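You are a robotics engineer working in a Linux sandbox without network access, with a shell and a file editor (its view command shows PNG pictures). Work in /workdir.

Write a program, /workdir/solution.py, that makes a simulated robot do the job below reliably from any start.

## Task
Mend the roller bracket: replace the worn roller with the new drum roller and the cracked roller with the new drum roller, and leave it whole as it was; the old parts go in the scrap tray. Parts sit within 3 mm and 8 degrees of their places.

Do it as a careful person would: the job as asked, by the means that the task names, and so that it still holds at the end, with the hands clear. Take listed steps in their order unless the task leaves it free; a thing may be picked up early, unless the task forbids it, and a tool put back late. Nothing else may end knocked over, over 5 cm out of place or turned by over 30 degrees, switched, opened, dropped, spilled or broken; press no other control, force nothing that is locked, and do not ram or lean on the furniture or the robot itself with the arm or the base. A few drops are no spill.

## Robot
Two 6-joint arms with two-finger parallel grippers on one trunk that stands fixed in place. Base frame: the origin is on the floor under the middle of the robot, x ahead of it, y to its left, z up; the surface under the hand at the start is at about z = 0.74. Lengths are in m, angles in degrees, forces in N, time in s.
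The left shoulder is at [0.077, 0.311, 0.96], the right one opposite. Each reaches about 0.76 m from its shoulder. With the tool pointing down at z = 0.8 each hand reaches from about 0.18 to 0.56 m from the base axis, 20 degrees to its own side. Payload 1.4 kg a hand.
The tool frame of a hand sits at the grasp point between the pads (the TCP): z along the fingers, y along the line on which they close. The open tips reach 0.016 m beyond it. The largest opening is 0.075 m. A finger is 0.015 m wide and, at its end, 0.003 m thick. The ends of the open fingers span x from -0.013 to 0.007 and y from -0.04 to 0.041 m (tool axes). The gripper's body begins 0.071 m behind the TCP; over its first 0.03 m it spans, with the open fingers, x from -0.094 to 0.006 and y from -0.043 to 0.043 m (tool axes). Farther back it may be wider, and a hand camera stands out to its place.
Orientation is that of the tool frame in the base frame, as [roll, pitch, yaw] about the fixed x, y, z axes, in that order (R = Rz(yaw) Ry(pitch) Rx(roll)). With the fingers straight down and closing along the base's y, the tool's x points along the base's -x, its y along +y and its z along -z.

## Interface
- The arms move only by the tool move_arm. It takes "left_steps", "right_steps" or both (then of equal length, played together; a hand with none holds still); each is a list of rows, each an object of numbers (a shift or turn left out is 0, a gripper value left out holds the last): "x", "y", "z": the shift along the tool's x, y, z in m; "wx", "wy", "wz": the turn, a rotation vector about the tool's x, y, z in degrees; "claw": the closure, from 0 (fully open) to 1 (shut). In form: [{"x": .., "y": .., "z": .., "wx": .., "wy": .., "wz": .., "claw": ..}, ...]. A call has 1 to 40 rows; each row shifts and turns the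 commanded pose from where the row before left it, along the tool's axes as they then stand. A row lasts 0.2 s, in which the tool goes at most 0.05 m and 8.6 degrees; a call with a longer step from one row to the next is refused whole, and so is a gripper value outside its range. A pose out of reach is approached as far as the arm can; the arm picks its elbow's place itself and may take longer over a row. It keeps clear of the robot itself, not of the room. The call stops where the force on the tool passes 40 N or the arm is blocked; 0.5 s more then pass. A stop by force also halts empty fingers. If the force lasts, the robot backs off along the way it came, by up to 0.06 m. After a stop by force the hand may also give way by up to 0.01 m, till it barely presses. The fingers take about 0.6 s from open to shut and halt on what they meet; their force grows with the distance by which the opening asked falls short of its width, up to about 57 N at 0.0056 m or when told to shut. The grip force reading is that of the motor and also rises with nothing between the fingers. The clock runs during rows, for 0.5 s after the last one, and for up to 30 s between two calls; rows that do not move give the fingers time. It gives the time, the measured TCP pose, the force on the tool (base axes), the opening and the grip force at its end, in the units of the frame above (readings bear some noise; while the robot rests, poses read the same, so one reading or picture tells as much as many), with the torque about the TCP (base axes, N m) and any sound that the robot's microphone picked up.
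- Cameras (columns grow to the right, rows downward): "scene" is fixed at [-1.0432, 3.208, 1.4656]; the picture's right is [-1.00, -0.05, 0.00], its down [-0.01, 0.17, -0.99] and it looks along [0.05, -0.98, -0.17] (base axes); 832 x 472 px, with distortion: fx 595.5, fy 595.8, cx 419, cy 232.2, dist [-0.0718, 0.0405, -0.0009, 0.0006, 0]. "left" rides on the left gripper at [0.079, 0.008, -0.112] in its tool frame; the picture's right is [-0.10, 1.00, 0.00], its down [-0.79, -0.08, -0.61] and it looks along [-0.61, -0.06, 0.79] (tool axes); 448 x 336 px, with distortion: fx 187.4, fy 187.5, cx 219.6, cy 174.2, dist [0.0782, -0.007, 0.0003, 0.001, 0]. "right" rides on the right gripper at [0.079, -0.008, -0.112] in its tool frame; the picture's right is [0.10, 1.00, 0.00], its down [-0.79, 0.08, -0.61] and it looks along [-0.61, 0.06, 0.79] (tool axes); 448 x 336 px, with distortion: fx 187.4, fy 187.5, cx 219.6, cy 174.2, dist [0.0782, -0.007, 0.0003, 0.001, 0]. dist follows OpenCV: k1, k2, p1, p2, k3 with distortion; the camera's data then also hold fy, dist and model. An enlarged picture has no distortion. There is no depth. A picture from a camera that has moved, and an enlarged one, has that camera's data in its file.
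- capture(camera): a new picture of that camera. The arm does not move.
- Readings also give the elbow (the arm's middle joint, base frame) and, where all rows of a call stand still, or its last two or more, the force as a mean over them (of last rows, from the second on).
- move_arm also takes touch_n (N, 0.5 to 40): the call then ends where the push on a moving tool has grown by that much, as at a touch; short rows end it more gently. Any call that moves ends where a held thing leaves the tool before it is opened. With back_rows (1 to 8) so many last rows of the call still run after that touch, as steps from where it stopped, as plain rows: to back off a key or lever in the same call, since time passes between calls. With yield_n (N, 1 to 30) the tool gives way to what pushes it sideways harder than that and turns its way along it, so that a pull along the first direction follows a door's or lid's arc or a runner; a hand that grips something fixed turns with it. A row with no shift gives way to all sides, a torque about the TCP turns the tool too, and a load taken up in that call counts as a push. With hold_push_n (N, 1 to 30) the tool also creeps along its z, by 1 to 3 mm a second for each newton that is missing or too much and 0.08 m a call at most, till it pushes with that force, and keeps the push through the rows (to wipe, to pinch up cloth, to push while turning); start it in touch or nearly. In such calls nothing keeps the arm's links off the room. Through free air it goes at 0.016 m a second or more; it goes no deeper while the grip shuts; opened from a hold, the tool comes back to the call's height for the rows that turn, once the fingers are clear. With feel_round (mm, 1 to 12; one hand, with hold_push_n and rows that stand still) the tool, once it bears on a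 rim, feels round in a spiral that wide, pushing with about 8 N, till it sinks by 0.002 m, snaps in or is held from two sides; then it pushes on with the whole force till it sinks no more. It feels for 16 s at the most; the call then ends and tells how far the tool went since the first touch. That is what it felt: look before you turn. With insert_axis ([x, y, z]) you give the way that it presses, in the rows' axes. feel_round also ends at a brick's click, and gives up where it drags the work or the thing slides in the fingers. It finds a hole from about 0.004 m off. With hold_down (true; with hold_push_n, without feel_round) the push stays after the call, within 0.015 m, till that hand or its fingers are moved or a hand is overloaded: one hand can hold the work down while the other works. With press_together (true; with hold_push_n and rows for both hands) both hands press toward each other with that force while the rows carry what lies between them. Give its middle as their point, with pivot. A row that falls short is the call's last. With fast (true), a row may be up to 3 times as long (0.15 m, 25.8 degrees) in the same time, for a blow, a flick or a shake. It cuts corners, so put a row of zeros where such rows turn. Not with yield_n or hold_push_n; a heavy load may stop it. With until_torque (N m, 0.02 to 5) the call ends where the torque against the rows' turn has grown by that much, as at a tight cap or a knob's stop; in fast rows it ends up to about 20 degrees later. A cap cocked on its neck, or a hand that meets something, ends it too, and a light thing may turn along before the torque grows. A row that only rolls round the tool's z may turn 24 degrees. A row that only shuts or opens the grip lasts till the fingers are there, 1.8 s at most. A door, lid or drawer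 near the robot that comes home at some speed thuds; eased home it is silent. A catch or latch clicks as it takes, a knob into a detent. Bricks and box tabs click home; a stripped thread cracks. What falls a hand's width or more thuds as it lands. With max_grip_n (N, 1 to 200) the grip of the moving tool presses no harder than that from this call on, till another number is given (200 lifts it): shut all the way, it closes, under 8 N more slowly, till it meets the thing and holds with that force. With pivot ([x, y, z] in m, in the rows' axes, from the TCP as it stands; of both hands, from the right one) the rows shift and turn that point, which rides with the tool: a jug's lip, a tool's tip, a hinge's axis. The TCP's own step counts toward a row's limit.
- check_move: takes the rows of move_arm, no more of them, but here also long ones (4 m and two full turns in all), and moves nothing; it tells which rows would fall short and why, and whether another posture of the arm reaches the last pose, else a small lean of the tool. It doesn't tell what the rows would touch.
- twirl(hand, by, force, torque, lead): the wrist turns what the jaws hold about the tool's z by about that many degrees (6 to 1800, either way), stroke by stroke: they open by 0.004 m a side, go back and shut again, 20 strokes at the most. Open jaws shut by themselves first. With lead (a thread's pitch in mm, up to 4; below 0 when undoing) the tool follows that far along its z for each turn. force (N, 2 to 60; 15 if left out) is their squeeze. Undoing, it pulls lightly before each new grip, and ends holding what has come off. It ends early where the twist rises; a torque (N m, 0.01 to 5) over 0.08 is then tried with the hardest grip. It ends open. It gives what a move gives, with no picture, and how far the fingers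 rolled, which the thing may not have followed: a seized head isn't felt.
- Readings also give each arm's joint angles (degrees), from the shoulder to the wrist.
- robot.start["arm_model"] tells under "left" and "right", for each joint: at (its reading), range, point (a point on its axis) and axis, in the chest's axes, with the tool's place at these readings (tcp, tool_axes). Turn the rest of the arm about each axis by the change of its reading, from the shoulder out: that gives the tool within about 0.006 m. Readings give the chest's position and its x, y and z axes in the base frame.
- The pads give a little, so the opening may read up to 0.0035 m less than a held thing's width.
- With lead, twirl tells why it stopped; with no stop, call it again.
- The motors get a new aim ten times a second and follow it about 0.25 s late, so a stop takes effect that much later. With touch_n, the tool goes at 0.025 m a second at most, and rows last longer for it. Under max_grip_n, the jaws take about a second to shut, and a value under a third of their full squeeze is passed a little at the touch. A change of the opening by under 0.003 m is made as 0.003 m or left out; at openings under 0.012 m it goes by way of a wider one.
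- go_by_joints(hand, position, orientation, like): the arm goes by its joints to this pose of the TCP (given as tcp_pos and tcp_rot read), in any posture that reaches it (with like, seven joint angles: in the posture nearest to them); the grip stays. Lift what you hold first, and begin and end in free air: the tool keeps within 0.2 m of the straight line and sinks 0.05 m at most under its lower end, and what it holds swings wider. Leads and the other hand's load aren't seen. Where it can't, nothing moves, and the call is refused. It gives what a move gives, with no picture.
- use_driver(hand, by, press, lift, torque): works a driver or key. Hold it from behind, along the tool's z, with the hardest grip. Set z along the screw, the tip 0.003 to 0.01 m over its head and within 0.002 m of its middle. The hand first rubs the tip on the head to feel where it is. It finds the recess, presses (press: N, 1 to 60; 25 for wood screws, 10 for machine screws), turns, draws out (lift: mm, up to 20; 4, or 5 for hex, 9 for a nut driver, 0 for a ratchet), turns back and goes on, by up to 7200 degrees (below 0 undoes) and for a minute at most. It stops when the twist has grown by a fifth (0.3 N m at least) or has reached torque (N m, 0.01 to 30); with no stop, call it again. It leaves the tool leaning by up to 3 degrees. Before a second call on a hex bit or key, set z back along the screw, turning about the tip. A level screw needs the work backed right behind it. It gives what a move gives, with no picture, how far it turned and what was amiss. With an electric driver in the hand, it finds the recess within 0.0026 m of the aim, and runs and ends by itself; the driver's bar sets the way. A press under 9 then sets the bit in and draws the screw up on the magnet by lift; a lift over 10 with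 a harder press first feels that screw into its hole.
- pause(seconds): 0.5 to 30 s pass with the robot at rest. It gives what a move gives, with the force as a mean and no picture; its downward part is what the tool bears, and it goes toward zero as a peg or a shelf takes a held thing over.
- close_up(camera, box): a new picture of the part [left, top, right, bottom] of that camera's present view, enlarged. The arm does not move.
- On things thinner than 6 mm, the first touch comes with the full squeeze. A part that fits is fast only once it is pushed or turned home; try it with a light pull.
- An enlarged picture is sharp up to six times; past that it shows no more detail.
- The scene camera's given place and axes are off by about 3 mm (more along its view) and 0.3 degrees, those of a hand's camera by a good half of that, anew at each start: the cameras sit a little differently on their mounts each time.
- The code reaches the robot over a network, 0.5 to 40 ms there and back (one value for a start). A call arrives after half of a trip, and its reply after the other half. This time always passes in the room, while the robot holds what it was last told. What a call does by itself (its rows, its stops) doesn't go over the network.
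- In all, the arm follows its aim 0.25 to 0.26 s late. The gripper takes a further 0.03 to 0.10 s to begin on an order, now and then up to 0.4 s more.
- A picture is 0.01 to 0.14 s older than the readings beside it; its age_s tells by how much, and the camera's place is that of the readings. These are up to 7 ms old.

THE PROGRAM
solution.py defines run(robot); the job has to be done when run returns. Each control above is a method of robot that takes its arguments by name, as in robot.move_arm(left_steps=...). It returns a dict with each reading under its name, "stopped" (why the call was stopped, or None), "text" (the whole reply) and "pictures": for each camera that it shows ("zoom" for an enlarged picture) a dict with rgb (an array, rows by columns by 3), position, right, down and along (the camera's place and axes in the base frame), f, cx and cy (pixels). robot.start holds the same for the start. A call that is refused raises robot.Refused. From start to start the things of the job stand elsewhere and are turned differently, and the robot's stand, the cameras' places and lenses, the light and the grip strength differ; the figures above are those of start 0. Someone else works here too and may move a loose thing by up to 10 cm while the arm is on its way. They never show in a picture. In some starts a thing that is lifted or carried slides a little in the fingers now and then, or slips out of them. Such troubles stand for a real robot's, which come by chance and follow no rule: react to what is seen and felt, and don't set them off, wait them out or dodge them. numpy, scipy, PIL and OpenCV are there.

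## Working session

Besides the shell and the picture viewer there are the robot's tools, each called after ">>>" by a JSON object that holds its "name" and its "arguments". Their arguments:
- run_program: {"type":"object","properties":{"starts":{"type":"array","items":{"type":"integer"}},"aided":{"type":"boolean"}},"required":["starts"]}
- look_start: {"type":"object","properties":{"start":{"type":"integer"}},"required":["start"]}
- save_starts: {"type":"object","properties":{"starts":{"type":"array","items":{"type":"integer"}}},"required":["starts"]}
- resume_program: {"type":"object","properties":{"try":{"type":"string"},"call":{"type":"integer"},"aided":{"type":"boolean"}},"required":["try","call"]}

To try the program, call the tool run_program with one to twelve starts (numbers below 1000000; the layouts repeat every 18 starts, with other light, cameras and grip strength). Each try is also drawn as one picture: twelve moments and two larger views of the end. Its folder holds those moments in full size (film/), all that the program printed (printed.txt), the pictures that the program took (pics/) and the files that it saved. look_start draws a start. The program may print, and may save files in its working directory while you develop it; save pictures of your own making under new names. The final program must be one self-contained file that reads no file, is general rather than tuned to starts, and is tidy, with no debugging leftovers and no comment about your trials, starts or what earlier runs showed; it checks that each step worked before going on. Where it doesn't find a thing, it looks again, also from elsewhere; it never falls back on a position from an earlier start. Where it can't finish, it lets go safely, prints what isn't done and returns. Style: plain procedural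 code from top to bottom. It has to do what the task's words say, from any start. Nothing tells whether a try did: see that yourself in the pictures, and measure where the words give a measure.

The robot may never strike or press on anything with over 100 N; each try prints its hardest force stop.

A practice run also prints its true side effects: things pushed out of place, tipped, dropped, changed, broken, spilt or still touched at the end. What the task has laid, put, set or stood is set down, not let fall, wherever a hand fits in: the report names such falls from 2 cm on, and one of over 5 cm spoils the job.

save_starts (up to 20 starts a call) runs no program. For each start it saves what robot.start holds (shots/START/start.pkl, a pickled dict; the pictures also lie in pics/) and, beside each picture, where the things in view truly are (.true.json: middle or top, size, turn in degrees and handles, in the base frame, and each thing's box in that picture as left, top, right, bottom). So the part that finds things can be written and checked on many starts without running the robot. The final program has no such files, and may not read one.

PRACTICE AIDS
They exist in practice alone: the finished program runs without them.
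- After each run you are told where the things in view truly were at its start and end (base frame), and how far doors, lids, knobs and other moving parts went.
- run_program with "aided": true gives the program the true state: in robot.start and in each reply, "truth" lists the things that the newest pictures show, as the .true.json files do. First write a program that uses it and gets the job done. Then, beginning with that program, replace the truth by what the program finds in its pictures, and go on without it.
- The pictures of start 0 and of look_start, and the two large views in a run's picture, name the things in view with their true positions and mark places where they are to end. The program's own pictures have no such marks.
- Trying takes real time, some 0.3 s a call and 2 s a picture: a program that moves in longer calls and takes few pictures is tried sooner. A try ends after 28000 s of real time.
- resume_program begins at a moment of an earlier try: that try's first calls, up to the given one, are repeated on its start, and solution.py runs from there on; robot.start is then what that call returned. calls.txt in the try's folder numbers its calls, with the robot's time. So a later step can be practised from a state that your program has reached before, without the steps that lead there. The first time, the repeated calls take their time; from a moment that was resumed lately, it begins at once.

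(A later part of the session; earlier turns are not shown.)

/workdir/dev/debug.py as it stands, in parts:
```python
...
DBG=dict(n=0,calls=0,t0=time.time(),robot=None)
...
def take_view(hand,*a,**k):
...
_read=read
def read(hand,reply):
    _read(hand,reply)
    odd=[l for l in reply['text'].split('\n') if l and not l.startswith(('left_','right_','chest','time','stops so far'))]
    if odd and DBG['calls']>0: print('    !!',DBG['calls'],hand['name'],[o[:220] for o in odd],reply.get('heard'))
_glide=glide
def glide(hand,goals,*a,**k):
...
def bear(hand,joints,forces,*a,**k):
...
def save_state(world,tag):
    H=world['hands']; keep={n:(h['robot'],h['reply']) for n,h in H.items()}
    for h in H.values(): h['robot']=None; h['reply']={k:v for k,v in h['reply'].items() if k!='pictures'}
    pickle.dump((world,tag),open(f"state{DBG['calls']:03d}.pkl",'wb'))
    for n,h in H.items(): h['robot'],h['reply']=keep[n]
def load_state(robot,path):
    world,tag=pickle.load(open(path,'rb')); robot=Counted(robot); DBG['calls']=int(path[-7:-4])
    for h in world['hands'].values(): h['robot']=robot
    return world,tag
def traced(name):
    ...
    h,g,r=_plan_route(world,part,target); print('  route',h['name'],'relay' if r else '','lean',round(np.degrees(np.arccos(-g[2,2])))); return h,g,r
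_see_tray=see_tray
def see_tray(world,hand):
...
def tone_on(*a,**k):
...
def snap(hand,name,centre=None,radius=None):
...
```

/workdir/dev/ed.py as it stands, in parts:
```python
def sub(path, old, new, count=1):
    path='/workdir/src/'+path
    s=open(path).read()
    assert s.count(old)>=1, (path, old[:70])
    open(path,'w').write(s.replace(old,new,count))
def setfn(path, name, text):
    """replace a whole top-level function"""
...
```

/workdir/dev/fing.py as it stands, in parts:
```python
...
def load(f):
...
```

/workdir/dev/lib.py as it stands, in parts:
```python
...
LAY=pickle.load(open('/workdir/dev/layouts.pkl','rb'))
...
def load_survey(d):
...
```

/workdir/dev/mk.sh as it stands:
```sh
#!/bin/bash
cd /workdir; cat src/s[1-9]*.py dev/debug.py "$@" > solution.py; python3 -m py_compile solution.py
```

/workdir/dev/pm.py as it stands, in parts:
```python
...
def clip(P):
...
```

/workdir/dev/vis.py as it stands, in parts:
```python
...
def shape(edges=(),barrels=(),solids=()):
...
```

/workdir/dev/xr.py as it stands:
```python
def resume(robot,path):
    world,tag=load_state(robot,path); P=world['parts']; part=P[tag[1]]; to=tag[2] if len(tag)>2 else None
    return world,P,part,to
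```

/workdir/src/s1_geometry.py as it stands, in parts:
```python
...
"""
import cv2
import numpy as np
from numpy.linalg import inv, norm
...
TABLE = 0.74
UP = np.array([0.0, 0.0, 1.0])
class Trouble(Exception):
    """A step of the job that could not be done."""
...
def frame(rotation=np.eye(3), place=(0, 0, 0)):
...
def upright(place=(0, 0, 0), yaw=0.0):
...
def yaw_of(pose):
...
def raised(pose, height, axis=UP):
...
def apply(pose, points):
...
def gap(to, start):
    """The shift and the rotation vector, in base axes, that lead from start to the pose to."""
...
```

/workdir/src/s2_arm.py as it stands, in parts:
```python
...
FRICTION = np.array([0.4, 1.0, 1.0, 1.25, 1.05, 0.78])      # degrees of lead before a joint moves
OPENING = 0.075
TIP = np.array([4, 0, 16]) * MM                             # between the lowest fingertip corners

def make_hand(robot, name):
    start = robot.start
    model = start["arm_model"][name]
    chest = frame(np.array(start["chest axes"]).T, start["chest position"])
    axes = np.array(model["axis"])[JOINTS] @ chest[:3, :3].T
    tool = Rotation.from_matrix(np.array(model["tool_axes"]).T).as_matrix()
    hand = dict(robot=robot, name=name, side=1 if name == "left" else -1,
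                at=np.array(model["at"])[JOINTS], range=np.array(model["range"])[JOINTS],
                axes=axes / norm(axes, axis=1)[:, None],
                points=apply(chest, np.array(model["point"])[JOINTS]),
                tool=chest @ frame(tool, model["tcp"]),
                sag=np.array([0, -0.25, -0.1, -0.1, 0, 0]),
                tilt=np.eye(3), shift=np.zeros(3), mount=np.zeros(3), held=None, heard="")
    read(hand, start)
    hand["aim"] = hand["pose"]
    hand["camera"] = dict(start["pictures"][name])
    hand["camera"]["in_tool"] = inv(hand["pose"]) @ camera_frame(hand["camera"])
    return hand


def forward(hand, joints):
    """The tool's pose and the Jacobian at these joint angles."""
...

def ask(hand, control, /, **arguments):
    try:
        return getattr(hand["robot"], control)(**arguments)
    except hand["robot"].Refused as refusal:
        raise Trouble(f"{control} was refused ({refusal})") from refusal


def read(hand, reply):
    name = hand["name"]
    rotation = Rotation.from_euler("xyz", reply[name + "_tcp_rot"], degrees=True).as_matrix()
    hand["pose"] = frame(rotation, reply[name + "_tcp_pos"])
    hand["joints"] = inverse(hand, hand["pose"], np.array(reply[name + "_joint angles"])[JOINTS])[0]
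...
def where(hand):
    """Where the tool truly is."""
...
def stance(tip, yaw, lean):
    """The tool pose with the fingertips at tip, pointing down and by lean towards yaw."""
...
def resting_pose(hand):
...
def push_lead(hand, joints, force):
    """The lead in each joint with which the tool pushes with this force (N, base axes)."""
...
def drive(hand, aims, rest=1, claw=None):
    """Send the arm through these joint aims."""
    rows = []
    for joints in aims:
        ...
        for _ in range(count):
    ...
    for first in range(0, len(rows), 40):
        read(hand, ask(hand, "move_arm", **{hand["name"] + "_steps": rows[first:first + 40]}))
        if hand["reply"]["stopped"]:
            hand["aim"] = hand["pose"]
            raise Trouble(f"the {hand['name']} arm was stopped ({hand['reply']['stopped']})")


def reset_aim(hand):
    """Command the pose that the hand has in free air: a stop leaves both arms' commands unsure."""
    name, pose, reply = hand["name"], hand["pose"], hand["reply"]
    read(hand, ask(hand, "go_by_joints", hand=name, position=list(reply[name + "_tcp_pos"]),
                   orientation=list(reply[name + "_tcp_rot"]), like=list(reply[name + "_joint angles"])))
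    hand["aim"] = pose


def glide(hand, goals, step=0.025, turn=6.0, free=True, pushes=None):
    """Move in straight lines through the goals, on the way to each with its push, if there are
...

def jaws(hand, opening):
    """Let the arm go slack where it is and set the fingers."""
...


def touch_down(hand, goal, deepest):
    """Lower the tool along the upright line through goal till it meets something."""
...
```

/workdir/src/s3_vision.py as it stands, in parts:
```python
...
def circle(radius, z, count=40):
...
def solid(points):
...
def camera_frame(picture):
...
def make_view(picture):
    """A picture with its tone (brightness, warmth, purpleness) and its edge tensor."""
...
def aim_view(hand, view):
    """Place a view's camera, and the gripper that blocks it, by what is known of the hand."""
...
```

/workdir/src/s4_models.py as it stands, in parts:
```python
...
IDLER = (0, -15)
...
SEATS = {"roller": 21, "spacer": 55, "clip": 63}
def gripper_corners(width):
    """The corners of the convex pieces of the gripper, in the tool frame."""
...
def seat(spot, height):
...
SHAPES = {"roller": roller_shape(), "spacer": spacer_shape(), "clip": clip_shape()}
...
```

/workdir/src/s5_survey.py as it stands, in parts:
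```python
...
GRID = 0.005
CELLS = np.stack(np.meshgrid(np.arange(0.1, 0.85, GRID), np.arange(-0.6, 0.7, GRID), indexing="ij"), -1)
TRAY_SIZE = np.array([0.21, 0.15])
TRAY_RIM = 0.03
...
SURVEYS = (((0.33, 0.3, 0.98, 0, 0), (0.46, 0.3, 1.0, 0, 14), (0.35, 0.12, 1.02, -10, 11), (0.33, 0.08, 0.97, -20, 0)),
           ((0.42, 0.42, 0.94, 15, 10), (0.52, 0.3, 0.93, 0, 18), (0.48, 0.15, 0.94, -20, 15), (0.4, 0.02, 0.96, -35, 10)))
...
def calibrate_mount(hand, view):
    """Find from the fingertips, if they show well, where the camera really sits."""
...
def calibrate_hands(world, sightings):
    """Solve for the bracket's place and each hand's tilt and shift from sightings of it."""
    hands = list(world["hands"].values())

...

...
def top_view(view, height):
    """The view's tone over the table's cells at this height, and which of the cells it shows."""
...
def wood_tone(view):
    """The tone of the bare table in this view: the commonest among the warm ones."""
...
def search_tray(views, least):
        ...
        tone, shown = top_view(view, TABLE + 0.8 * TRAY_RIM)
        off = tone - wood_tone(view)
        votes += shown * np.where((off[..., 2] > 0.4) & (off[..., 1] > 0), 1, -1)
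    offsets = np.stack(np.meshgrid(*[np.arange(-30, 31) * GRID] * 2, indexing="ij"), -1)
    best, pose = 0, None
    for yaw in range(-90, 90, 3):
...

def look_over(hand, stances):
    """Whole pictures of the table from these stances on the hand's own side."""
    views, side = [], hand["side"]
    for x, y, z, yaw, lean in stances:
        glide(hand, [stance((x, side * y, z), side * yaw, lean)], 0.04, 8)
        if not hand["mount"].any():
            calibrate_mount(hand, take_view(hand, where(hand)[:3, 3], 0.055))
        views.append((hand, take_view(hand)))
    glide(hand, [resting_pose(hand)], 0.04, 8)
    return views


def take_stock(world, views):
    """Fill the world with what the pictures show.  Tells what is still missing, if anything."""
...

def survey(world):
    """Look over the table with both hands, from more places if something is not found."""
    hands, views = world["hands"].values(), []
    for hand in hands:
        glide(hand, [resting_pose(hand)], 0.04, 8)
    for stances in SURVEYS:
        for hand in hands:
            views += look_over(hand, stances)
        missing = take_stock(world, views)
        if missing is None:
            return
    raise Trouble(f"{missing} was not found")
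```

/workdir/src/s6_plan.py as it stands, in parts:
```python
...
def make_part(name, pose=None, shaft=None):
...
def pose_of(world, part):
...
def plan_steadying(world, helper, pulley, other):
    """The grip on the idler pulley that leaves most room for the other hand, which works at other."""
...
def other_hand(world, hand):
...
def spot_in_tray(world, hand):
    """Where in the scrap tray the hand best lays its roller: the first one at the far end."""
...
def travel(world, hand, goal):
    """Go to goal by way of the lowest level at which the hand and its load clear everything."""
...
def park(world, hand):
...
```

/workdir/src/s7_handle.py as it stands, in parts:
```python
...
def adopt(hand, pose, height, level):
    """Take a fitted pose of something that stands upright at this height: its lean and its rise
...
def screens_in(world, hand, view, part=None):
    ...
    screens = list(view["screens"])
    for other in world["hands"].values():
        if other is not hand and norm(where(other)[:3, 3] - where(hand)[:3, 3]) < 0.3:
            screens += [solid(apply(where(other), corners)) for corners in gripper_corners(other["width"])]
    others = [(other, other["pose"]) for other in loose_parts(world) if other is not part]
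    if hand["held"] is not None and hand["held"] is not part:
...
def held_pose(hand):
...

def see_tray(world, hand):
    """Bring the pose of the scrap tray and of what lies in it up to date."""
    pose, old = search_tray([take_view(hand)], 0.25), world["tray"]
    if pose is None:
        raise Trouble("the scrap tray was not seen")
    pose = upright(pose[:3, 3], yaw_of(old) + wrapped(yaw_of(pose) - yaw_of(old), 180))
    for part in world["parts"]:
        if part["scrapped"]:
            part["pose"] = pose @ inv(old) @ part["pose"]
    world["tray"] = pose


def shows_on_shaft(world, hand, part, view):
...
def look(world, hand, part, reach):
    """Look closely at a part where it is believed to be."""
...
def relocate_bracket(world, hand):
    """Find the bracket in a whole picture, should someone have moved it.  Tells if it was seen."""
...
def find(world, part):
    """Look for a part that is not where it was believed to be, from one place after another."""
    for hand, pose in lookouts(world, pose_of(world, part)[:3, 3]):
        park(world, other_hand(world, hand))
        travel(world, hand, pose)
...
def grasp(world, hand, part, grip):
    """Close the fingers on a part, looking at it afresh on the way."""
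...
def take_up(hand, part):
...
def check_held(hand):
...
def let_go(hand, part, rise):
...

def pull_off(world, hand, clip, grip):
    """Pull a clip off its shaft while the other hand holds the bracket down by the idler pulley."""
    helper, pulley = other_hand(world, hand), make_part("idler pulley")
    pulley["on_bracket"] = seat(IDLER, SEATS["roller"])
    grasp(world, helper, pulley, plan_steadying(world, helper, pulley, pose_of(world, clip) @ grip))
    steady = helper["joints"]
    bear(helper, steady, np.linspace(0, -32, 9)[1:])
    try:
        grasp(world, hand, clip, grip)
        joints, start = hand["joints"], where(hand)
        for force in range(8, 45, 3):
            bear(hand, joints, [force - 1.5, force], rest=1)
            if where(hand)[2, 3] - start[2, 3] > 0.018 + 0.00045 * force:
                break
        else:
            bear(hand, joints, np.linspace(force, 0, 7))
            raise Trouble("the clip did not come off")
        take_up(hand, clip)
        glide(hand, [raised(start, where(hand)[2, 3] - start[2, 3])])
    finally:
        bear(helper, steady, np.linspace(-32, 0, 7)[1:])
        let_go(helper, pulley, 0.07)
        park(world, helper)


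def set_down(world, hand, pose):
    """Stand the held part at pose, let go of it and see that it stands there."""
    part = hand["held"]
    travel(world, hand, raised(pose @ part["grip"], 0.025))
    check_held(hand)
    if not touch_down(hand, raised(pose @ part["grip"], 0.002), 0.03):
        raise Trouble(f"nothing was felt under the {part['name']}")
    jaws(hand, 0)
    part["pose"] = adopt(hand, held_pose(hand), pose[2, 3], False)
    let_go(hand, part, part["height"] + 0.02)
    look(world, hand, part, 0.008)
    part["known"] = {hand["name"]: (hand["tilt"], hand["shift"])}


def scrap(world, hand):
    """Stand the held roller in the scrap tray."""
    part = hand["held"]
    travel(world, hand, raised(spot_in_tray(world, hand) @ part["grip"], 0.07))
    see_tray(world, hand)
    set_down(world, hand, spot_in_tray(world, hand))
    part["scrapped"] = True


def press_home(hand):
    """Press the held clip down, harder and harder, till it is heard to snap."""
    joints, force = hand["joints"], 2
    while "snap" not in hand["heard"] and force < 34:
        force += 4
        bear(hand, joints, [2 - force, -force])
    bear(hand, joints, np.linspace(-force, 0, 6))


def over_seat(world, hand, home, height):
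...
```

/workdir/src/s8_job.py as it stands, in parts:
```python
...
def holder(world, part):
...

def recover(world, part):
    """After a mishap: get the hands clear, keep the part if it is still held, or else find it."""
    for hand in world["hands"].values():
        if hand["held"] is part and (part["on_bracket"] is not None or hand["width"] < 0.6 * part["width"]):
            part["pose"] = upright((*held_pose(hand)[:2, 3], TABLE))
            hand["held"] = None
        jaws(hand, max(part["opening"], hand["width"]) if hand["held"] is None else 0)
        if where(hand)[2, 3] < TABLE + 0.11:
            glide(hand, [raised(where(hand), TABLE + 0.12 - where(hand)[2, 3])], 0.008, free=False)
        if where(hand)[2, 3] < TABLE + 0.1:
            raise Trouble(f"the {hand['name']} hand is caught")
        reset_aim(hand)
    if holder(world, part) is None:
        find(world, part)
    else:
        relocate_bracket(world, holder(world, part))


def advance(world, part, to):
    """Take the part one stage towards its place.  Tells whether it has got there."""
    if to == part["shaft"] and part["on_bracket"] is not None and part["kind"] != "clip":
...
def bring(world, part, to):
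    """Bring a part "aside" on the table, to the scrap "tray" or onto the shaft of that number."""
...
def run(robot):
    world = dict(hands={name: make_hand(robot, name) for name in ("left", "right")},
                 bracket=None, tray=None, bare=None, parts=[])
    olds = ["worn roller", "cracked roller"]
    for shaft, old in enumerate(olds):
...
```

View /tmp/m1.png

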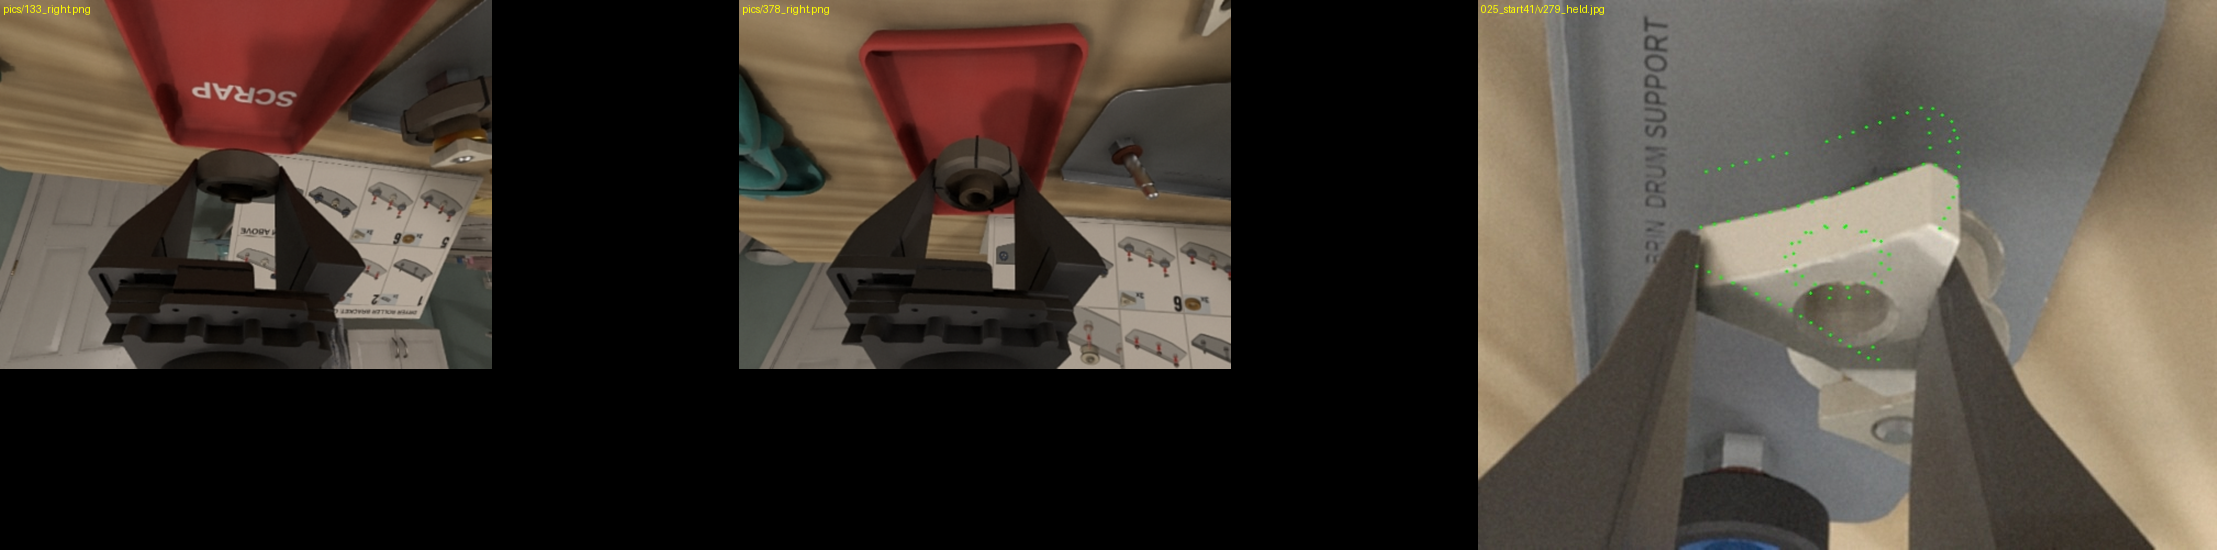

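```bash
cd /workdir/dev; rm -rf src_v3; cp -r ../src src_v3; python3 - <<'E'
from ed import *
sub(A,'''OPENING = 0.075
''','''LONGEST_LEAD = 0.2                                          # of the command over a tool that pushes
OPENING = 0.075
''')
sub(A,'''                tilt=np.eye(3), shift=np.zeros(3), mount=np.zeros(3), held=None, heard="")''',
'''                lead=LONGEST_LEAD, tilt=np.eye(3), shift=np.zeros(3), mount=np.zeros(3), held=None, heard="")''')
setfn(A,'ask','''
def ask(hand, control, /, **arguments):
    """Work one of the robot's controls, and take in what it tells of both hands."""
    try:
        reply = getattr(hand["robot"], control)(**arguments)
    except hand["robot"].Refused as refusal:
        raise Trouble(f"{control} was refused ({refusal})") from refusal
    for each in (hand, hand["other"]):
        read(each, reply)
    return reply
''')
sub(A,'''        read(hand, ask(hand, "move_arm", **{hand["name"] + "_steps": rows[first:first + 40]}))
        if hand["reply"]["stopped"]:
            hand["aim"] = hand["pose"]
            raise Trouble(f"the {hand['name']} arm was stopped ({hand['reply']['stopped']})")
''','''        reply = ask(hand, "move_arm", **{hand["name"] + "_steps": rows[first:first + 40]})
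        if reply["stopped"]:
            hand["other"]["aim"] = hand["other"]["pose"]
            hand["lead"] = max(0.85 * hand["lead"], 0.6 * LONGEST_LEAD)
        why = reply["stopped"] or next((reply[key] for key in reply if "out of reach" in key), None)
        if why:
            reset_aim(hand)
            raise Trouble(f"the {hand['name']} arm did not get there: {why}")
''')
setfn(A,'reset_aim','''
def reset_aim(hand):
    """Command the pose that the hand has: a move that ends early leaves the command unsure."""
    name, reply = hand["name"], hand["reply"]
    hand["aim"] = hand["pose"]
    with suppress(Trouble):
        ask(hand, "go_by_joints", hand=name, position=list(reply[name + "_tcp_pos"]),
            orientation=list(reply[name + "_tcp_rot"]), like=list(reply[name + "_joint angles"]))
''')
sub(G,'import cv2\n','from contextlib import suppress\n\nimport cv2\n')
sub(A,'''def jaws(hand, opening):''','''def lasting_push(hand, joints):
    """The hardest upright push on which a call may end without the arm counting as blocked."""
    return hand["lead"] / norm(forward(hand, joints)[1][:3] @ np.radians(push_lead(hand, joints, UP)))


def tug(hand, joints, force):
    """Push straight up (N; below 0 down) for a moment and ease off.  Gives the push that is left."""
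    limit = 0.45 * lasting_push(hand, joints)
    left = np.clip(force, -limit, limit)
    ramp = np.linspace(left, force, 1 + int(np.ceil(abs(force - left) / 5)))
    bear(hand, joints, [*ramp, force, *ramp[::-1]], rest=1)
    return left


def jaws(hand, opening):''')
setfn(H,'pull_off','''
def pull_off(world, hand, clip, grip):
    """Pull a clip off its shaft while the other hand holds the bracket down by the idler pulley."""
    helper, pulley = hand["other"], make_part("idler pulley")
    pulley["on_bracket"] = seat(IDLER, SEATS["roller"])
    grasp(world, helper, pulley, plan_steadying(world, helper, pulley, pose_of(world, clip) @ grip))
    steady = helper["joints"]
    weights = np.linspace(0, -min(32, lasting_push(helper, steady)), 8)
    bear(helper, steady, weights[1:])
    try:
        grasp(world, hand, clip, grip)
        joints, start = hand["joints"], where(hand)
        for force in range(10, 47, 4):
            left = tug(hand, joints, force)
            if where(hand)[2, 3] - start[2, 3] > 0.018 + 0.00045 * left:
                break
        else:
            bear(hand, joints, np.linspace(left, 0, 5))
            raise Trouble("the clip did not come off")
        take_up(hand, clip)
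        glide(hand, [raised(start, 0.1)])
    finally:
        bear(helper, steady, weights[-2::-1])
        jaws(helper, pulley["opening"])
    glide(helper, [raised(where(helper), 0.06)], 0.01)
    park(world, helper)
''')
setfn(H,'press_home','''
def press_home(hand):
    """Press the held clip down, harder and harder, till it is heard to snap."""
    joints, left = hand["joints"], 0
    for force in range(6, 39, 4):
        if "snap" not in hand["heard"]:
            left = tug(hand, joints, -force)
    bear(hand, joints, np.linspace(left, 0, 5))
''')
import re
for f in (P,H,J,S):
    p='/workdir/src/'+f; s=open(p).read()
    s=re.sub(r'def other_hand\(world, hand\):\n.*?\n\n\n','',s,flags=re.S)
    s=s.replace('other_hand(world, hand)','hand["other"]'); open(p,'w').write(s)
sub(H,'''    for other in world["hands"].values():
        if other is not hand and norm(where(other)[:3, 3] - where(hand)[:3, 3]) < 0.3:
            screens += [solid(apply(where(other), corners)) for corners in gripper_corners(other["width"])]
''','''    if norm(gap(where(hand["other"]), where(hand))[:3]) < 0.3:
        screens += [solid(apply(where(hand["other"]), corners)) for corners in gripper_corners(hand["other"]["width"])]
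''')
sub(J,'''    world = dict(hands={name: make_hand(robot, name) for name in ("left", "right")},
                 bracket=None, tray=None, bare=None, parts=[])
''','''    left, right = make_hand(robot, "left"), make_hand(robot, "right")
    left["other"], right["other"] = right, left
    world = dict(hands=[left, right], bracket=None, tray=None, bare=None, parts=[])
''')
for f in (P,H,J,S):
    p='/workdir/src/'+f; s=open(p).read()
    s=s.replace('list(world["hands"].values())','world["hands"]').replace('world["hands"].values()','world["hands"]'); open(p,'w').write(s)
setfn(J,'recover','''
def recover(world, part):
    """After a mishap: get the hands clear, keep the part if it is still held, or else find it."""
    for hand in sorted(world["hands"], key=lambda hand: -where(hand)[2, 3]):
        if hand["held"] is part and (part["on_bracket"] is not None or hand["width"] < 0.6 * part["width"]):
            part["pose"] = upright((*held_pose(hand)[:2, 3], TABLE))
            hand["held"] = None
        jaws(hand, max(part["opening"], hand["width"]) if hand["held"] is None else 0)
        if where(hand)[2, 3] < TABLE + 0.11:
            glide(hand, [raised(where(hand), TABLE + 0.12 - where(hand)[2, 3])], 0.008, free=False)
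        if where(hand)[2, 3] < TABLE + 0.1:
            raise Trouble(f"the {hand['name']} hand is caught")
        reset_aim(hand)
        if hand["held"] is None:
            park(world, hand)
    if holder(world, part) is None:
        find(world, part)
    else:
        relocate_bracket(world, holder(world, part))
''')
# tray
setfn(S,'search_tray','''
def is_bare(off):
    """Whether a tone that differs so from the table's is that of bare table."""
    return (np.abs(off[..., 1]) < 0.36) & (np.abs(off[..., 2]) < 0.13) & (off[..., 0] > -0.7)


def is_red(off):
    return (off[..., 2] > 0.4) & (off[..., 1] > 0)


def search_tray(views, least, old=None):
    """The pose of the red scrap tray, x along its length, if that share of it shows; else None.
    Where the views leave it open, the pose stays near the old one."""
    votes = np.zeros(CELLS.shape[:2], np.float32)
    for view in views:
        tone, shown = top_view(view, TABLE + 0.8 * TRAY_RIM)
        off = tone - wood_tone(view)
        votes += shown * (1.0 * is_red(off) - is_bare(off))
    offsets = np.stack(np.meshgrid(*[np.arange(-27, 28) * GRID] * 2, indexing="ij"), -1)
    best, pose = least, None
    for yaw in np.arange(-90, 90, 2) + (0 if old is None else yaw_of(old)):
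        out = (np.abs(offsets @ upright(yaw=yaw)[:2, :2]) - TRAY_SIZE / 2).max(-1)
        inside = np.clip(0.5 - out / GRID, 0, 1).astype(np.float32)
        score = cv2.filter2D(np.sign(votes), -1, inside, borderType=cv2.BORDER_CONSTANT) / inside.sum()
        if old is not None:
            score -= 0.4 * norm(CELLS - old[:2, 3], axis=2) + 0.001 * abs(yaw - yaw_of(old))
        if score.max() > best:
            best = score.max()
            pose = upright((*CELLS[np.unravel_index(score.argmax(), score.shape)], TABLE), yaw)
    return pose
''')
sub(S,'''        off = tone - wood_tone(view)
        bare = (np.abs(off[..., 1]) < 0.36) & (np.abs(off[..., 2]) < 0.13) & (off[..., 0] > -0.7)
        votes += shown * np.where(bare, 1, -1)
''','''        votes += shown * np.where(is_bare(tone - wood_tone(view)), 1, -1)
''')
s=open('debug.py').read()
s=s.replace("""def read(hand,reply):
    _read(hand,reply)
    odd=[l for l in reply['text'].split('\\n') if l and not l.startswith(('left_','right_','chest','time','stops so far'))]
    if odd and DBG['calls']>0:""","""def read(hand,reply):
    _read(hand,reply)
    odd=[l for l in reply['text'].split('\\n') if l and not l.startswith(('left_','right_','chest','time','stops so far')) and 'allow a turn' not in l]
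    if odd and DBG['calls']>0 and hand['name']=='left':""").replace("DBG['calls'],hand['name'],[o[:220]","DBG['calls'],[o[:220]")
s=s.replace("H=world['hands']; keep","H={h['name']:h for h in world['hands']}; keep")
s=s.replace("""    for h in world['hands'].values(): h['robot']=robot
""","""    if isinstance(world['hands'],dict): world['hands']=list(world['hands'].values())
    for h,o in zip(world['hands'],world['hands'][::-1]): h['robot']=robot; h['other']=o; h.setdefault('lead',LONGEST_LEAD)
""")
open('debug.py','w').write(s)
E
cat > t_tray.py <<'E'
exec(open('/workdir/dev/lib.py').read())
import json
from PIL import Image
for d in sorted(glob.glob('/workdir/runs/011_*')):
    H,V,L=load_survey(d)
    views=V['left']+V['right']
    t=search_tray(views,0.5)
    tr=[x for x in L if x['name']=='scrap tray'][0] if isinstance(L,list) else L
    v=V['right'][1]; tone,shown=top_view(v,TABLE+0.004); ins=np.all(np.abs(apply(inv(t),np.dstack([CELLS,np.full(CELLS.shape[:2],TABLE)]))[...,:2])<TRAY_SIZE/2-0.02,-1)&shown
    print(d[-7:],t[:2,3]*1000,round(yaw_of(t)),'wood',wood_tone(v),'tray',np.percentile(tone[ins],[10,50],axis=0).ravel() if ins.any() else '', str(tr.get('scrap tray',tr))[:90])
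E
python3 t_tray.py
```

```text
start18 [ 505. -245.] 2 wood [ 4.93  0.54 -0.13] tray [4.53 1.03 0.59 4.63 1.27 0.73] {'name': 'scrap tray', 'centre': [0.5, -0.235, 0.755], 'size': [0.15, 0.21, 0.03], 'yaw': 
start19 [ 580. -185.] -6 wood [ 4.94  0.77 -0.12] tray [4.51 0.98 0.43 4.61 1.51 0.75] {'name': 'scrap tray', 'centre': [0.616, -0.175, 0.755], 'size': [0.15, 0.21, 0.03], 'yaw'
start20 [ 565. -240.] 4 wood [ 5.15  0.68 -0.13] tray [4.69 1.3  0.62 4.79 1.46 0.71] {'name': 'scrap tray', 'centre': [0.595, -0.26, 0.755], 'size': [0.15, 0.21, 0.03], 'yaw':Traceback (most recent call last):
  File "/workdir/dev/t_tray.py", line 8, in <module>
    tr=[x for x in L if x['name']=='scrap tray'][0] if isinstance(L,list) else L
       ~~~~~~~~~~~~~~~~~~~~~~~~~~~~~~~~~~~~~~~~~^^^
IndexError: list index out of range
```

```bash
cd /workdir/dev; cat > t_tray.py <<'E'
exec(open('/workdir/dev/lib.py').read())
import json
from PIL import Image
for d in sorted(glob.glob('/workdir/runs/011_*')):
    H,V,L=load_survey(d)
    H['left']['other'],H['right']['other']=H['right'],H['left']
    world=dict(hands=[H['left'],H['right']],bracket=None,tray=None,bare=None,parts=[])
    for shaft,old in enumerate(['worn roller','cracked roller']): world['parts']+=[make_part(n,shaft=shaft) for n in('clip','spacer',old)]
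    m=take_stock(world,[(H[n],v) for n in H for v in V[n]]); t=world['tray']
    tr=[x for x in L if x['name'].startswith('scrap')]
    v=V['right'][1]; tone,shown=top_view(v,TABLE+0.004); ins=np.all(np.abs(apply(inv(t),np.dstack([CELLS,np.full(CELLS.shape[:2],TABLE)]))[...,:2])<TRAY_SIZE/2-0.02,-1)&shown
    print(d[-7:],m,t[:2,3]*1000,round(yaw_of(t)),[(x['centre'][:2],x['yaw']+90) for x in tr[:1]],'wood',wood_tone(v),wood_tone(V['left'][1]),'tray',np.percentile(tone[ins],[50],axis=0).ravel() if ins.any() else '')
E
python3 t_tray.py
cat > t_tray2.py <<'E'
exec(open('/workdir/dev/lib.py').read())
import json,re
from PIL import Image
for d in sorted(glob.glob('/workdir/runs/025_*')):
    txt=open(d+'/printed.txt').read()
    st=[int(x) for x in re.findall(r'# advance \w+ roller tray call (\d+)',txt)]
    for f in sorted(glob.glob(d+'/pics/*_right.png'))[5:]:
        j=json.load(open(f[:-4]+'.json'))
        if j['position'][1]>-0.12 or not st: continue
        world,_=pickle.load(open(f'{d}/state{st.pop(0):03d}.pkl','rb')); h=world['hands']['right']
        pic=dict(j,rgb=np.array(Image.open(f).convert('RGB')))
        v=make_view(pic); v.update(read=camera_frame(pic)@inv(h['camera']['in_tool']),width=0.057); aim_view(h,v)
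        for sh in ((0,0),(0.07,0.05),(-0.08,0.03)):
            old=frame(place=(*sh,0))@world['tray']
            t=search_tray([v],0.15,old); print(f[14:],old[:2,3]*1000,round(yaw_of(old)),'->',None if t is None else (t[:2,3]*1000,round(yaw_of(t))),end=' | ')
        print([(x['centre'][:2],x['yaw']+90) for x in LAY[int(d[-2:])%18] if x['name'].startswith('scrap')][:1])
E
python3 t_tray2.py | sed -E 's/\| [^ ]+png/|/g; s/array//g'
```

```text
025_start40/pics/138_right.png [ 590. -255.] -3 -> (([ 590., -250.]), -7) | [ 660. -205.] -3 -> (([ 590., -250.]), -7) | [ 510. -225.] -3 -> (([ 590., -250.]), -7) | Traceback (most recent call last):
  File "/workdir/dev/t_tray.py", line 12, in <module>
    print(d[-7:],m,t[:2,3]*1000,round(yaw_of(t)),[(x['centre'][:2],x['yaw']+90) for x in tr[:1]],'wood',wood_tone(v),wood_tone(V['left'][1]),'tray',np.percentile(tone[ins],[50],axis=0).ravel() if ins.any() else '')
                                                   ~^^^^^^^^^^
KeyError: 'centre'
Traceback (most recent call last):
  File "/workdir/dev/t_tray2.py", line 16, in <module>
    print([(x['centre'][:2],x['yaw']+90) for x in LAY[int(d[-2:])%18] if x['name'].startswith('scrap')][:1])
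            ~^^^^^^^^^^
KeyError: 'centre'
```

```bash
cd /workdir/dev; sed -i "s/(x\['centre'\]\[:2\],x\['yaw'\]+90)/(x.get('centre',x.get('top'))[:2],x['yaw']+90)/" t_tray.py t_tray2.py; python3 t_tray.py; python3 t_tray2.py | sed -E 's/\| [^ ]+png/|/g; s/array//g'
```

```text
start18 None [ 495. -240.] -2 [([0.5, -0.235], 1.0)] wood [ 4.93  0.54 -0.13] [ 4.95  0.5  -0.16] tray [4.64 1.28 0.73]
start19 None [ 630. -170.] -8 [([0.616, -0.175], -5.0)] wood [ 4.94  0.77 -0.12] [ 5.    0.73 -0.12] tray [4.61 1.51 0.75]
start20 None [ 605. -250.] 6 [([0.595, -0.26], 3.0)] wood [ 5.15  0.68 -0.13] [ 5.07  0.67 -0.14] tray [4.8  1.45 0.71]
start22 None [ 590. -255.] -4 [([0.592, -0.25], -4.0)] wood [ 4.83  0.67 -0.12] [ 4.99  0.61 -0.11] tray [4.5  1.42 0.73]
start23 None [ 520. -285.] 2 [([0.525, -0.286], 4.0)] wood [ 4.92  0.71 -0.12] [ 5.08  0.68 -0.12] tray [4.64 1.45 0.74]
start24 None [ 490. -245.] 8 [([0.491, -0.241], 8.0)] wood [ 4.85  0.59 -0.14] [ 5.03  0.6  -0.15] tray [4.55 1.33 0.72]
start26 None [ 495. -295.] -2 [([0.495, -0.3], 0.0)] wood [ 4.97  0.69 -0.11] [ 4.88  0.81 -0.1 ] tray [4.69 1.47 0.73]
start27 None [ 545. -190.] 10 [([0.545, -0.188], 11.0)] wood [ 5.05  0.7  -0.15] [ 5.08  0.65 -0.14] tray [4.74 1.45 0.72]
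start28 None [ 500. -120.] -8 [([0.497, -0.129], -8.0)] wood [ 5.04  0.64 -0.09] [ 5.12  0.65 -0.1 ] tray [4.22 1.41 0.74]
start33 None [ 490. -245.] -2 [([0.495, -0.25], 0.0)] wood [ 5.11  0.66 -0.1 ] [ 5.05  0.6  -0.15] tray [4.8  1.44 0.74]
start34 None [ 505. -195.] -2 [([0.495, -0.2], 0.0)] wood [ 5.01  0.6  -0.12] [ 4.89  0.69 -0.11] tray [4.66 1.34 0.74]
start35 None [ 490. -235.] 2 [([0.493, -0.236], 3.0)] wood [ 5.09  0.66 -0.13] [ 5.06  0.7  -0.12] tray [4.79 1.41 0.72]
025_start40/pics/138_right.png [ 590. -255.] -3 -> (([ 590., -250.]), -7) | [ 660. -205.] -3 -> (([ 590., -250.]), -7) | [ 510. -225.] -3 -> (([ 590., -250.]), -7) | [([0.592, -0.25], -4.0)]
025_start40/pics/522_right.png [ 585. -250.] -9 -> (([ 575., -250.]), -7) | [ 655. -200.] -9 -> (([ 575., -250.]), -7) | [ 505. -220.] -9 -> (([ 540., -250.]), -3) | [([0.592, -0.25], -4.0)]
025_start41/pics/142_right.png [ 515. -290.] 3 -> (([ 520., -285.]), 1) | [ 585. -240.] 3 -> (([ 520., -285.]), 1) | [ 435. -260.] 3 -> (([ 520., -285.]), 1) | [([0.525, -0.286], 4.0)]
025_start41/pics/324_right.png [ 510. -290.] 0 -> None | [ 580. -240.] 0 -> None | [ 430. -260.] 0 -> None | [([0.525, -0.286], 4.0)]
025_start42/pics/133_right.png [ 490. -245.] 9 -> (([ 505., -245.]), 9) | [ 560. -195.] 9 -> (([ 505., -240.]), 7) | [ 410. -215.] 9 -> (([ 505., -240.]), 7) | [([0.491, -0.241], 8.0)]
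025_start42/pics/378_right.png [ 495. -245.] 6 -> (([ 490., -245.]), 8) | [ 565. -195.] 6 -> (([ 490., -245.]), 8) | [ 415. -215.] 6 -> (([ 490., -245.]), 8) | [([0.491, -0.241], 8.0)]
```

```bash
cd /workdir; python3 - <<'E'
import re,glob,numpy as np
z=[]
for f in sorted(glob.glob('runs/02[0-5]_*/printed.txt'))+glob.glob('runs/017*/printed.txt'):
    L=[l for l in open(f) if '!!' not in l]
    for a,b in zip(L,L[1:]):
        m=re.search(r'jaws 0 .* z=(\S+)',a); n=re.search(r'jaws [4-7]\d .* z=(\S+)',b)
        if m and n and float(n[1])<6: z.append(round(float(m[1])-round(float(n[1])/4)*4,1))
print(sorted(z))
E
cd dev; python3 - <<'E'
from ed import *
sub(S,'''def is_red(off):
    return (off[..., 2] > 0.4) & (off[..., 1] > 0)
''','''def is_red(tone):
    return (tone[..., 2] > 0.3) & (tone[..., 1] > 0.6)
''')
sub(S,'''        off = tone - wood_tone(view)
        votes += shown * (1.0 * is_red(off) - is_bare(off))
''','''        votes += shown * (1.0 * is_red(tone) - is_bare(tone - wood_tone(view)))
''')
setfn(H,'see_tray','''
def see_tray(world, hand):
    """Bring the pose of the scrap tray and of what lies in it up to date."""
    old = world["tray"]
    pose = search_tray([take_view(hand)], 0.12, old)
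    if pose is None:
        raise Trouble("the scrap tray was not seen")
    for part in world["parts"]:
        if part["scrapped"]:
            part["pose"] = pose @ inv(old) @ part["pose"]
    world["tray"] = pose
''')
setfn(H,'set_down','''
def set_down(world, hand, pose):
    """Stand the held part at pose and let go of it.  Gives the view that shows it standing there."""
    part = hand["held"]
    travel(world, hand, raised(pose @ part["grip"], 0.025))
    check_held(hand)
    if not touch_down(hand, raised(pose @ part["grip"], 0.002), 0.03):
        raise Trouble(f"nothing was felt under the {part['name']}")
    jaws(hand, 0)
    part["pose"] = adopt(hand, held_pose(hand), pose[2, 3], False)
    let_go(hand, part, part["height"] + 0.02)
    view = look(world, hand, part, 0.008)
    part["known"] = {hand["name"]: (hand["tilt"], hand["shift"])}
    return view
''')
setfn(H,'scrap','''
def scrap(world, hand):
    """Stand the held roller in the scrap tray."""
    part = hand["held"]
    travel(world, hand, raised(spot_in_tray(world, hand) @ part["grip"], 0.07))
    see_tray(world, hand)
    view = set_down(world, hand, spot_in_tray(world, hand))
    if not is_red(tone_on(view, SHAPES["roller"], part["pose"], circle(33, 0))):
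        raise Trouble(f"the {part['name']} does not stand in the scrap tray")
    part["scrapped"] = True
''')
E
```

```text
[-7.8, -7.6, -6.7, -5.5, -4.4, -4.3, -3.7, -3.7, -2.4, -1.7, -0.8, -0.2, 0.1, 0.2, 0.3, 0.3, 0.5, 0.9, 1.0, 1.1, 1.1, 1.2, 1.3, 1.4, 1.4, 1.5, 1.7, 1.7, 1.8, 1.9, 2.0, 2.1, 2.1, 2.1, 2.2, 2.5, 2.6, 4.4, 4.8, 5.4]
```

```bash
cd /workdir/dev; python3 - <<'E'
from ed import *
sub(H,'''    jaws(hand, 0)
    part["pose"] = adopt(hand, held_pose(hand), pose[2, 3], False)
''','''    jaws(hand, 0)
    if held_pose(hand)[2, 3] > pose[2, 3] + 0.014:
        world["bare"] = np.minimum(world["bare"], norm(CELLS - pose[:2, 3], axis=2))
        raise Trouble(f"something lies where the {part['name']} was to go")
    part["pose"] = adopt(hand, held_pose(hand), pose[2, 3], False)
''')
setfn(S,'look_over','''
def look_over(hand, stances):
    """Whole pictures of the table from these stances on the hand's own side."""
    views, side = [], hand["side"]
    for x, y, z, yaw, lean in stances:
        with suppress(Trouble):
            glide(hand, [stance((x, side * y, z), side * yaw, lean)], 0.04, 8)
        if not hand["mount"].any():
            calibrate_mount(hand, take_view(hand, where(hand)[:3, 3], 0.055))
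        views.append((hand, take_view(hand)))
    glide(hand, [resting_pose(hand)], 0.04, 8)
    return views
''')
setfn(S,'survey','''
def survey(world):
    """Look over the table with both hands, from more places if something is not found."""
    views = []
    for hand in world["hands"]:
        with suppress(Trouble):
            glide(hand, [resting_pose(hand)], 0.04, 8)
    for stances in SURVEYS:
        for hand in world["hands"]:
            views += look_over(hand, stances)
        missing = take_stock(world, views)
        if missing is None:
            return
    raise Trouble(f"{missing} was not found")
''')
E
cat > x12.py <<'E'
def run(robot):
    world,P,part,to=resume(robot,'/workdir/runs/025_start40/state235.pkl')
    try:
        print(list(world['hands'][0]['robot'].capture(camera='left')), list(world['hands'][0]['robot'].close_up(camera='left',box=[10,10,100,100])))
        for p,t in ((P[3],'aside'),(P[4],'aside'),(P[5],'tray')): bring(world,p,t)
    finally: print((' '*99+'\n')*20)
E
./mk.sh dev/xr.py dev/x12.py; grep -n 'other_hand\|\.values()' ../src/*.py
```

```text
(no output)
```

>>> {"name": "resume_program", "arguments": {"try": "025_start40", "call": 235, "aided": true}}

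```text
start 40: the program crashed; ended at 329 s after 6 calls; force stops 0; side effects: none; picture: runs/028_start40/film.png
truly, at the start (base frame, m): roller bracket middle [0.474, 0.112, 0.777], turned -39.0 degrees; drum roller middle [0.558, 0.358, 0.761], turned -86.0 degrees; brass spacer middle [0.387, 0.203, 0.798], turned -39.0 degrees; idler pulley middle [0.464, 0.1, 0.778], turned -39.0 degrees; brass spacer middle [0.464, 0.1, 0.798], turned -39.0 degrees; drum roller middle [0.652, 0.364, 0.761], turned -86.0 degrees; brass spacer middle [0.58, 0.044, 0.798], turned -39.0 degrees; roller clip middle [0.389, 0.205, 0.807], turned -39.0 degrees; roller clip middle [0.466, 0.103, 0.807], turned -39.0 degrees; roller clip middle [0.582, 0.046, 0.807], turned -39.0 degrees; worn roller middle [0.387, 0.203, 0.778], turned -39.0 degrees; cracked roller middle [0.58, 0.044, 0.778], turned -39.0 degrees; scrap top [0.592, -0.25, 0.744], turned -94.0 degrees; scrap tray middle [0.592, -0.25, 0.755], turned -94.0 degrees; cone tray middle [0.485, -0.165, 0.581], turned -90.0 degrees; spares tray middle [0.605, 0.361, 0.746], turned -86.0 degrees
truly, at the end (base frame, m): roller bracket middle [0.473, 0.111, 0.777], turned -39.0 degrees; drum roller middle [0.386, 0.201, 0.778], turned -86.0 degrees; brass spacer middle [0.386, 0.201, 0.798], turned -40.0 degrees; idler pulley middle [0.464, 0.099, 0.778], turned -39.0 degrees; brass spacer middle [0.464, 0.099, 0.798], turned -39.0 degrees; thrust washer middle [0.58, 0.043, 0.759], turned -39.0 degrees; drum roller middle [0.652, 0.364, 0.761], turned -86.0 degrees; brass spacer middle [0.58, 0.043, 0.798], turned -39.0 degrees; roller clip middle [0.388, 0.203, 0.807], turned -38.0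 degrees; roller clip middle [0.466, 0.101, 0.807], turned -39.0 degrees; roller clip middle [0.582, 0.046, 0.807], turned -39.0 degrees; worn roller middle [0.617, -0.256, 0.761], turned -87.0 degrees; cracked roller middle [0.58, 0.043, 0.778], turned -39.0 degrees; scrap top [0.592, -0.25, 0.744], turned -94.0 degrees; guest tray middle [0.505, 0.07, 0.59], turned -90.0 degrees; spares tray middle [0.605, 0.361, 0.746], turned -86.0 degrees
                                      
                                                                                                   
                                                                                                   
                                                                                                   
                                                                                                   

Traceback (most recent call last):
  File "solution.py", line 1770, in run
    for p,t in ((P[3],'aside'),(P[4],'aside'),(P[5],'tray')): bring(world,p,t)
                                                              ~~~~~^^^^^^^^^^^
  File "solution.py", line 1610, in bring
    if advance(world, part, to):
       ~~~~~~~^^^^^^^^^^^^^^^^^
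  File "solution.py", line 1736, in g
    return f(world,part,*a)
  File "solution.py", line 1589, in advance
    (pull_off if part["kind"] == "clip" and part["on_bracket"] is not None else lift)(world, hand, part, grip)
    ~~~~~~~~~~~~~~~~~~~~~~~~~~~~~~~~~~~~~~~~~~~~~~~~~~~~~~~~~~~~~~~~~~~~~~~~~~~~~~~~~^^^^^^^^^^^^^^^^^^^^^^^^^
  File "solution.py", line 1420, in pull_off
    grasp(world, helper, pulley, plan_steadying(world, helper, pulley, pose_of(world, clip) @ grip))
    ~~~~~^^^^^^^^^^^^^^^^^^^^^^^^^^^^^^^^^^^^^^^^^^^^^^^^^^^^^^^^^^^^^^^^^^^^^^^^^^^^^^^^^^^^^^^^^^^
  File "solution.py", line 1359, in grasp
    look(world, hand, part, 0.03)
    ~~~~^^^^^^^^^^^^^^^^^^^^^^^^^
  File "solution.py", line 1271, in look
    view = take_view(hand, np.array([*pose[:2, 3], TABLE + 0.035]), 0.075)
  File "solution.py", line 1682, in take_view
    v=_take_view(hand,*a,**k); v['n']=DBG['calls']; return v
  File "solution.py", line 449, in take_view
    picture = ask(hand, "close_up", camera=hand["name"], box=box)["pictures"]["zoom"]
              ~~~^^^^^^^^^^^^^^^^^^^^^^^^^^^^^^^^^^^^^^^^^^^^^^^^
  File "solution.py", line 155, in ask
    read(each, reply)
    ~~~~^^^^^^^^^^^^^
  File "solution.py", line 1700, in read
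    _read(hand,reply)
    ~~~~~^^^^^^^^^^^^
  File "solution.py", line 161, in read
    rotation = Rotation.from_euler("xyz", reply[name + "_tcp_rot"], degrees=True).as_matrix()
                                          ~~~~~^^^^^^^^^^^^^^^^^^^
KeyError: 'left_tcp_rot'
```

```bash
cd /workdir; head -5 runs/028_start40/printed.txt | cut -c1-900
```

```text
['stopped', 'text', 'taken', 'truth', 'pictures'] ['stopped', 'text', '3.93 times; it has an f, cx and cy of its own', 'truth', 'pictures']
# advance clip aside call 237 real 1 cpu 0
  route right  lean 40
  238 l glide [280. 470. 970.] e=[ 0.2 -0.4  0.6] r=0.2 F=[-3.1 -4.2 -4.6]
  239 l jaws 68 -> 68.4 moved=[ 0.1 -1.2  0.2]
```

```bash
cd /workdir/dev; python3 - <<'E'
from ed import *
sub(A,'''    for each in (hand, hand["other"]):
        read(each, reply)
''','''    if "time" in reply:
        read(hand, reply)
        read(hand["other"], reply)
''')
E
sed -i '/print(list(world/d' x12.py; ./mk.sh dev/xr.py dev/x12.py
```

```text
(no output)
```

>>> {"name": "resume_program", "arguments": {"try": "025_start40", "call": 235, "aided": true}}

```text
start 40: the program crashed; ended at 663 s after 253 calls; force stops 0; side effects: none; picture: runs/029_start40/film.png
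truly, at the start (base frame, m): roller bracket middle [0.474, 0.112, 0.777], turned -39.0 degrees; drum roller middle [0.558, 0.358, 0.761], turned -86.0 degrees; brass spacer middle [0.387, 0.203, 0.798], turned -39.0 degrees; idler pulley middle [0.464, 0.1, 0.778], turned -39.0 degrees; brass spacer middle [0.464, 0.1, 0.798], turned -39.0 degrees; drum roller middle [0.652, 0.364, 0.761], turned -86.0 degrees; brass spacer middle [0.58, 0.044, 0.798], turned -39.0 degrees; roller clip middle [0.389, 0.205, 0.807], turned -39.0 degrees; roller clip middle [0.466, 0.103, 0.807], turned -39.0 degrees; roller clip middle [0.582, 0.046, 0.807], turned -39.0 degrees; worn roller middle [0.387, 0.203, 0.778], turned -39.0 degrees; cracked roller middle [0.58, 0.044, 0.778], turned -39.0 degrees; scrap top [0.592, -0.25, 0.744], turned -94.0 degrees; scrap tray middle [0.592, -0.25, 0.755], turned -94.0 degrees; cone tray middle [0.485, -0.165, 0.581], turned -90.0 degrees; spares tray middle [0.605, 0.361, 0.746], turned -86.0 degrees
truly, at the end (base frame, m): roller bracket middle [0.468, 0.107, 0.777], turned -41.0 degrees; drum roller middle [0.384, 0.201, 0.778], turned -89.0 degrees; brass spacer middle [0.384, 0.201, 0.798], turned -42.0 degrees; idler pulley middle [0.458, 0.096, 0.778], turned -41.0 degrees; brass spacer middle [0.458, 0.096, 0.798], turned -41.0 degrees; thrust washer middle [0.571, 0.036, 0.759], turned -40.0 degrees; drum roller middle [0.652, 0.364, 0.761], turned -86.0 degrees; brass spacer middle [0.478, -0.023, 0.743], turned -59.0 degrees; roller clip middle [0.386, 0.203, 0.807], turned -40.0 degrees; roller clip middle [0.46, 0.098, 0.807], turned -41.0 degrees; roller clip middle [0.559, -0.06, 0.744], turned -29.0 degrees;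 worn roller middle [0.536, -0.249, 0.761], turned -78.0 degrees; cracked roller middle [0.469, -0.247, 0.767], turned -71.0 degrees; scrap top [0.593, -0.25, 0.744], turned -94.0 degrees; scrap tray middle [0.593, -0.25, 0.755], turned -94.0 degrees; teal towel middle [0.593, -0.463, 0.76], its own corners [[0.514, -0.48, 0.743], [0.618, -0.387, 0.744], [0.729, -0.487, 0.743], [0.53, -0.562, 0.745]], 31% lying open
                                                          
                                                                                                   
                                                                                                   
                                                                                                   
                                                                                                   
                                                                                                   
                                                                                                   
                                                                                                   
                                                                                                   
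                                                                                                   
                                                                                                   
                                                                                                   
                                                                                                   
                                                                                                   
                                                                                                   
                                                                                                   
                                                                                                   
                                                                                                   
                                                                                                   

Traceback (most recent call last):
  File "solution.py", line 1770, in run
    for p,t in ((P[3],'aside'),(P[4],'aside'),(P[5],'tray')): bring(world,p,t)
                                                              ~~~~~^^^^^^^^^^^
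  File "solution.py", line 1616, in bring
    raise Trouble(f"the {part['name']} could not be brought to its place")
<run_path>.Trouble: the cracked roller could not be brought to its place
```

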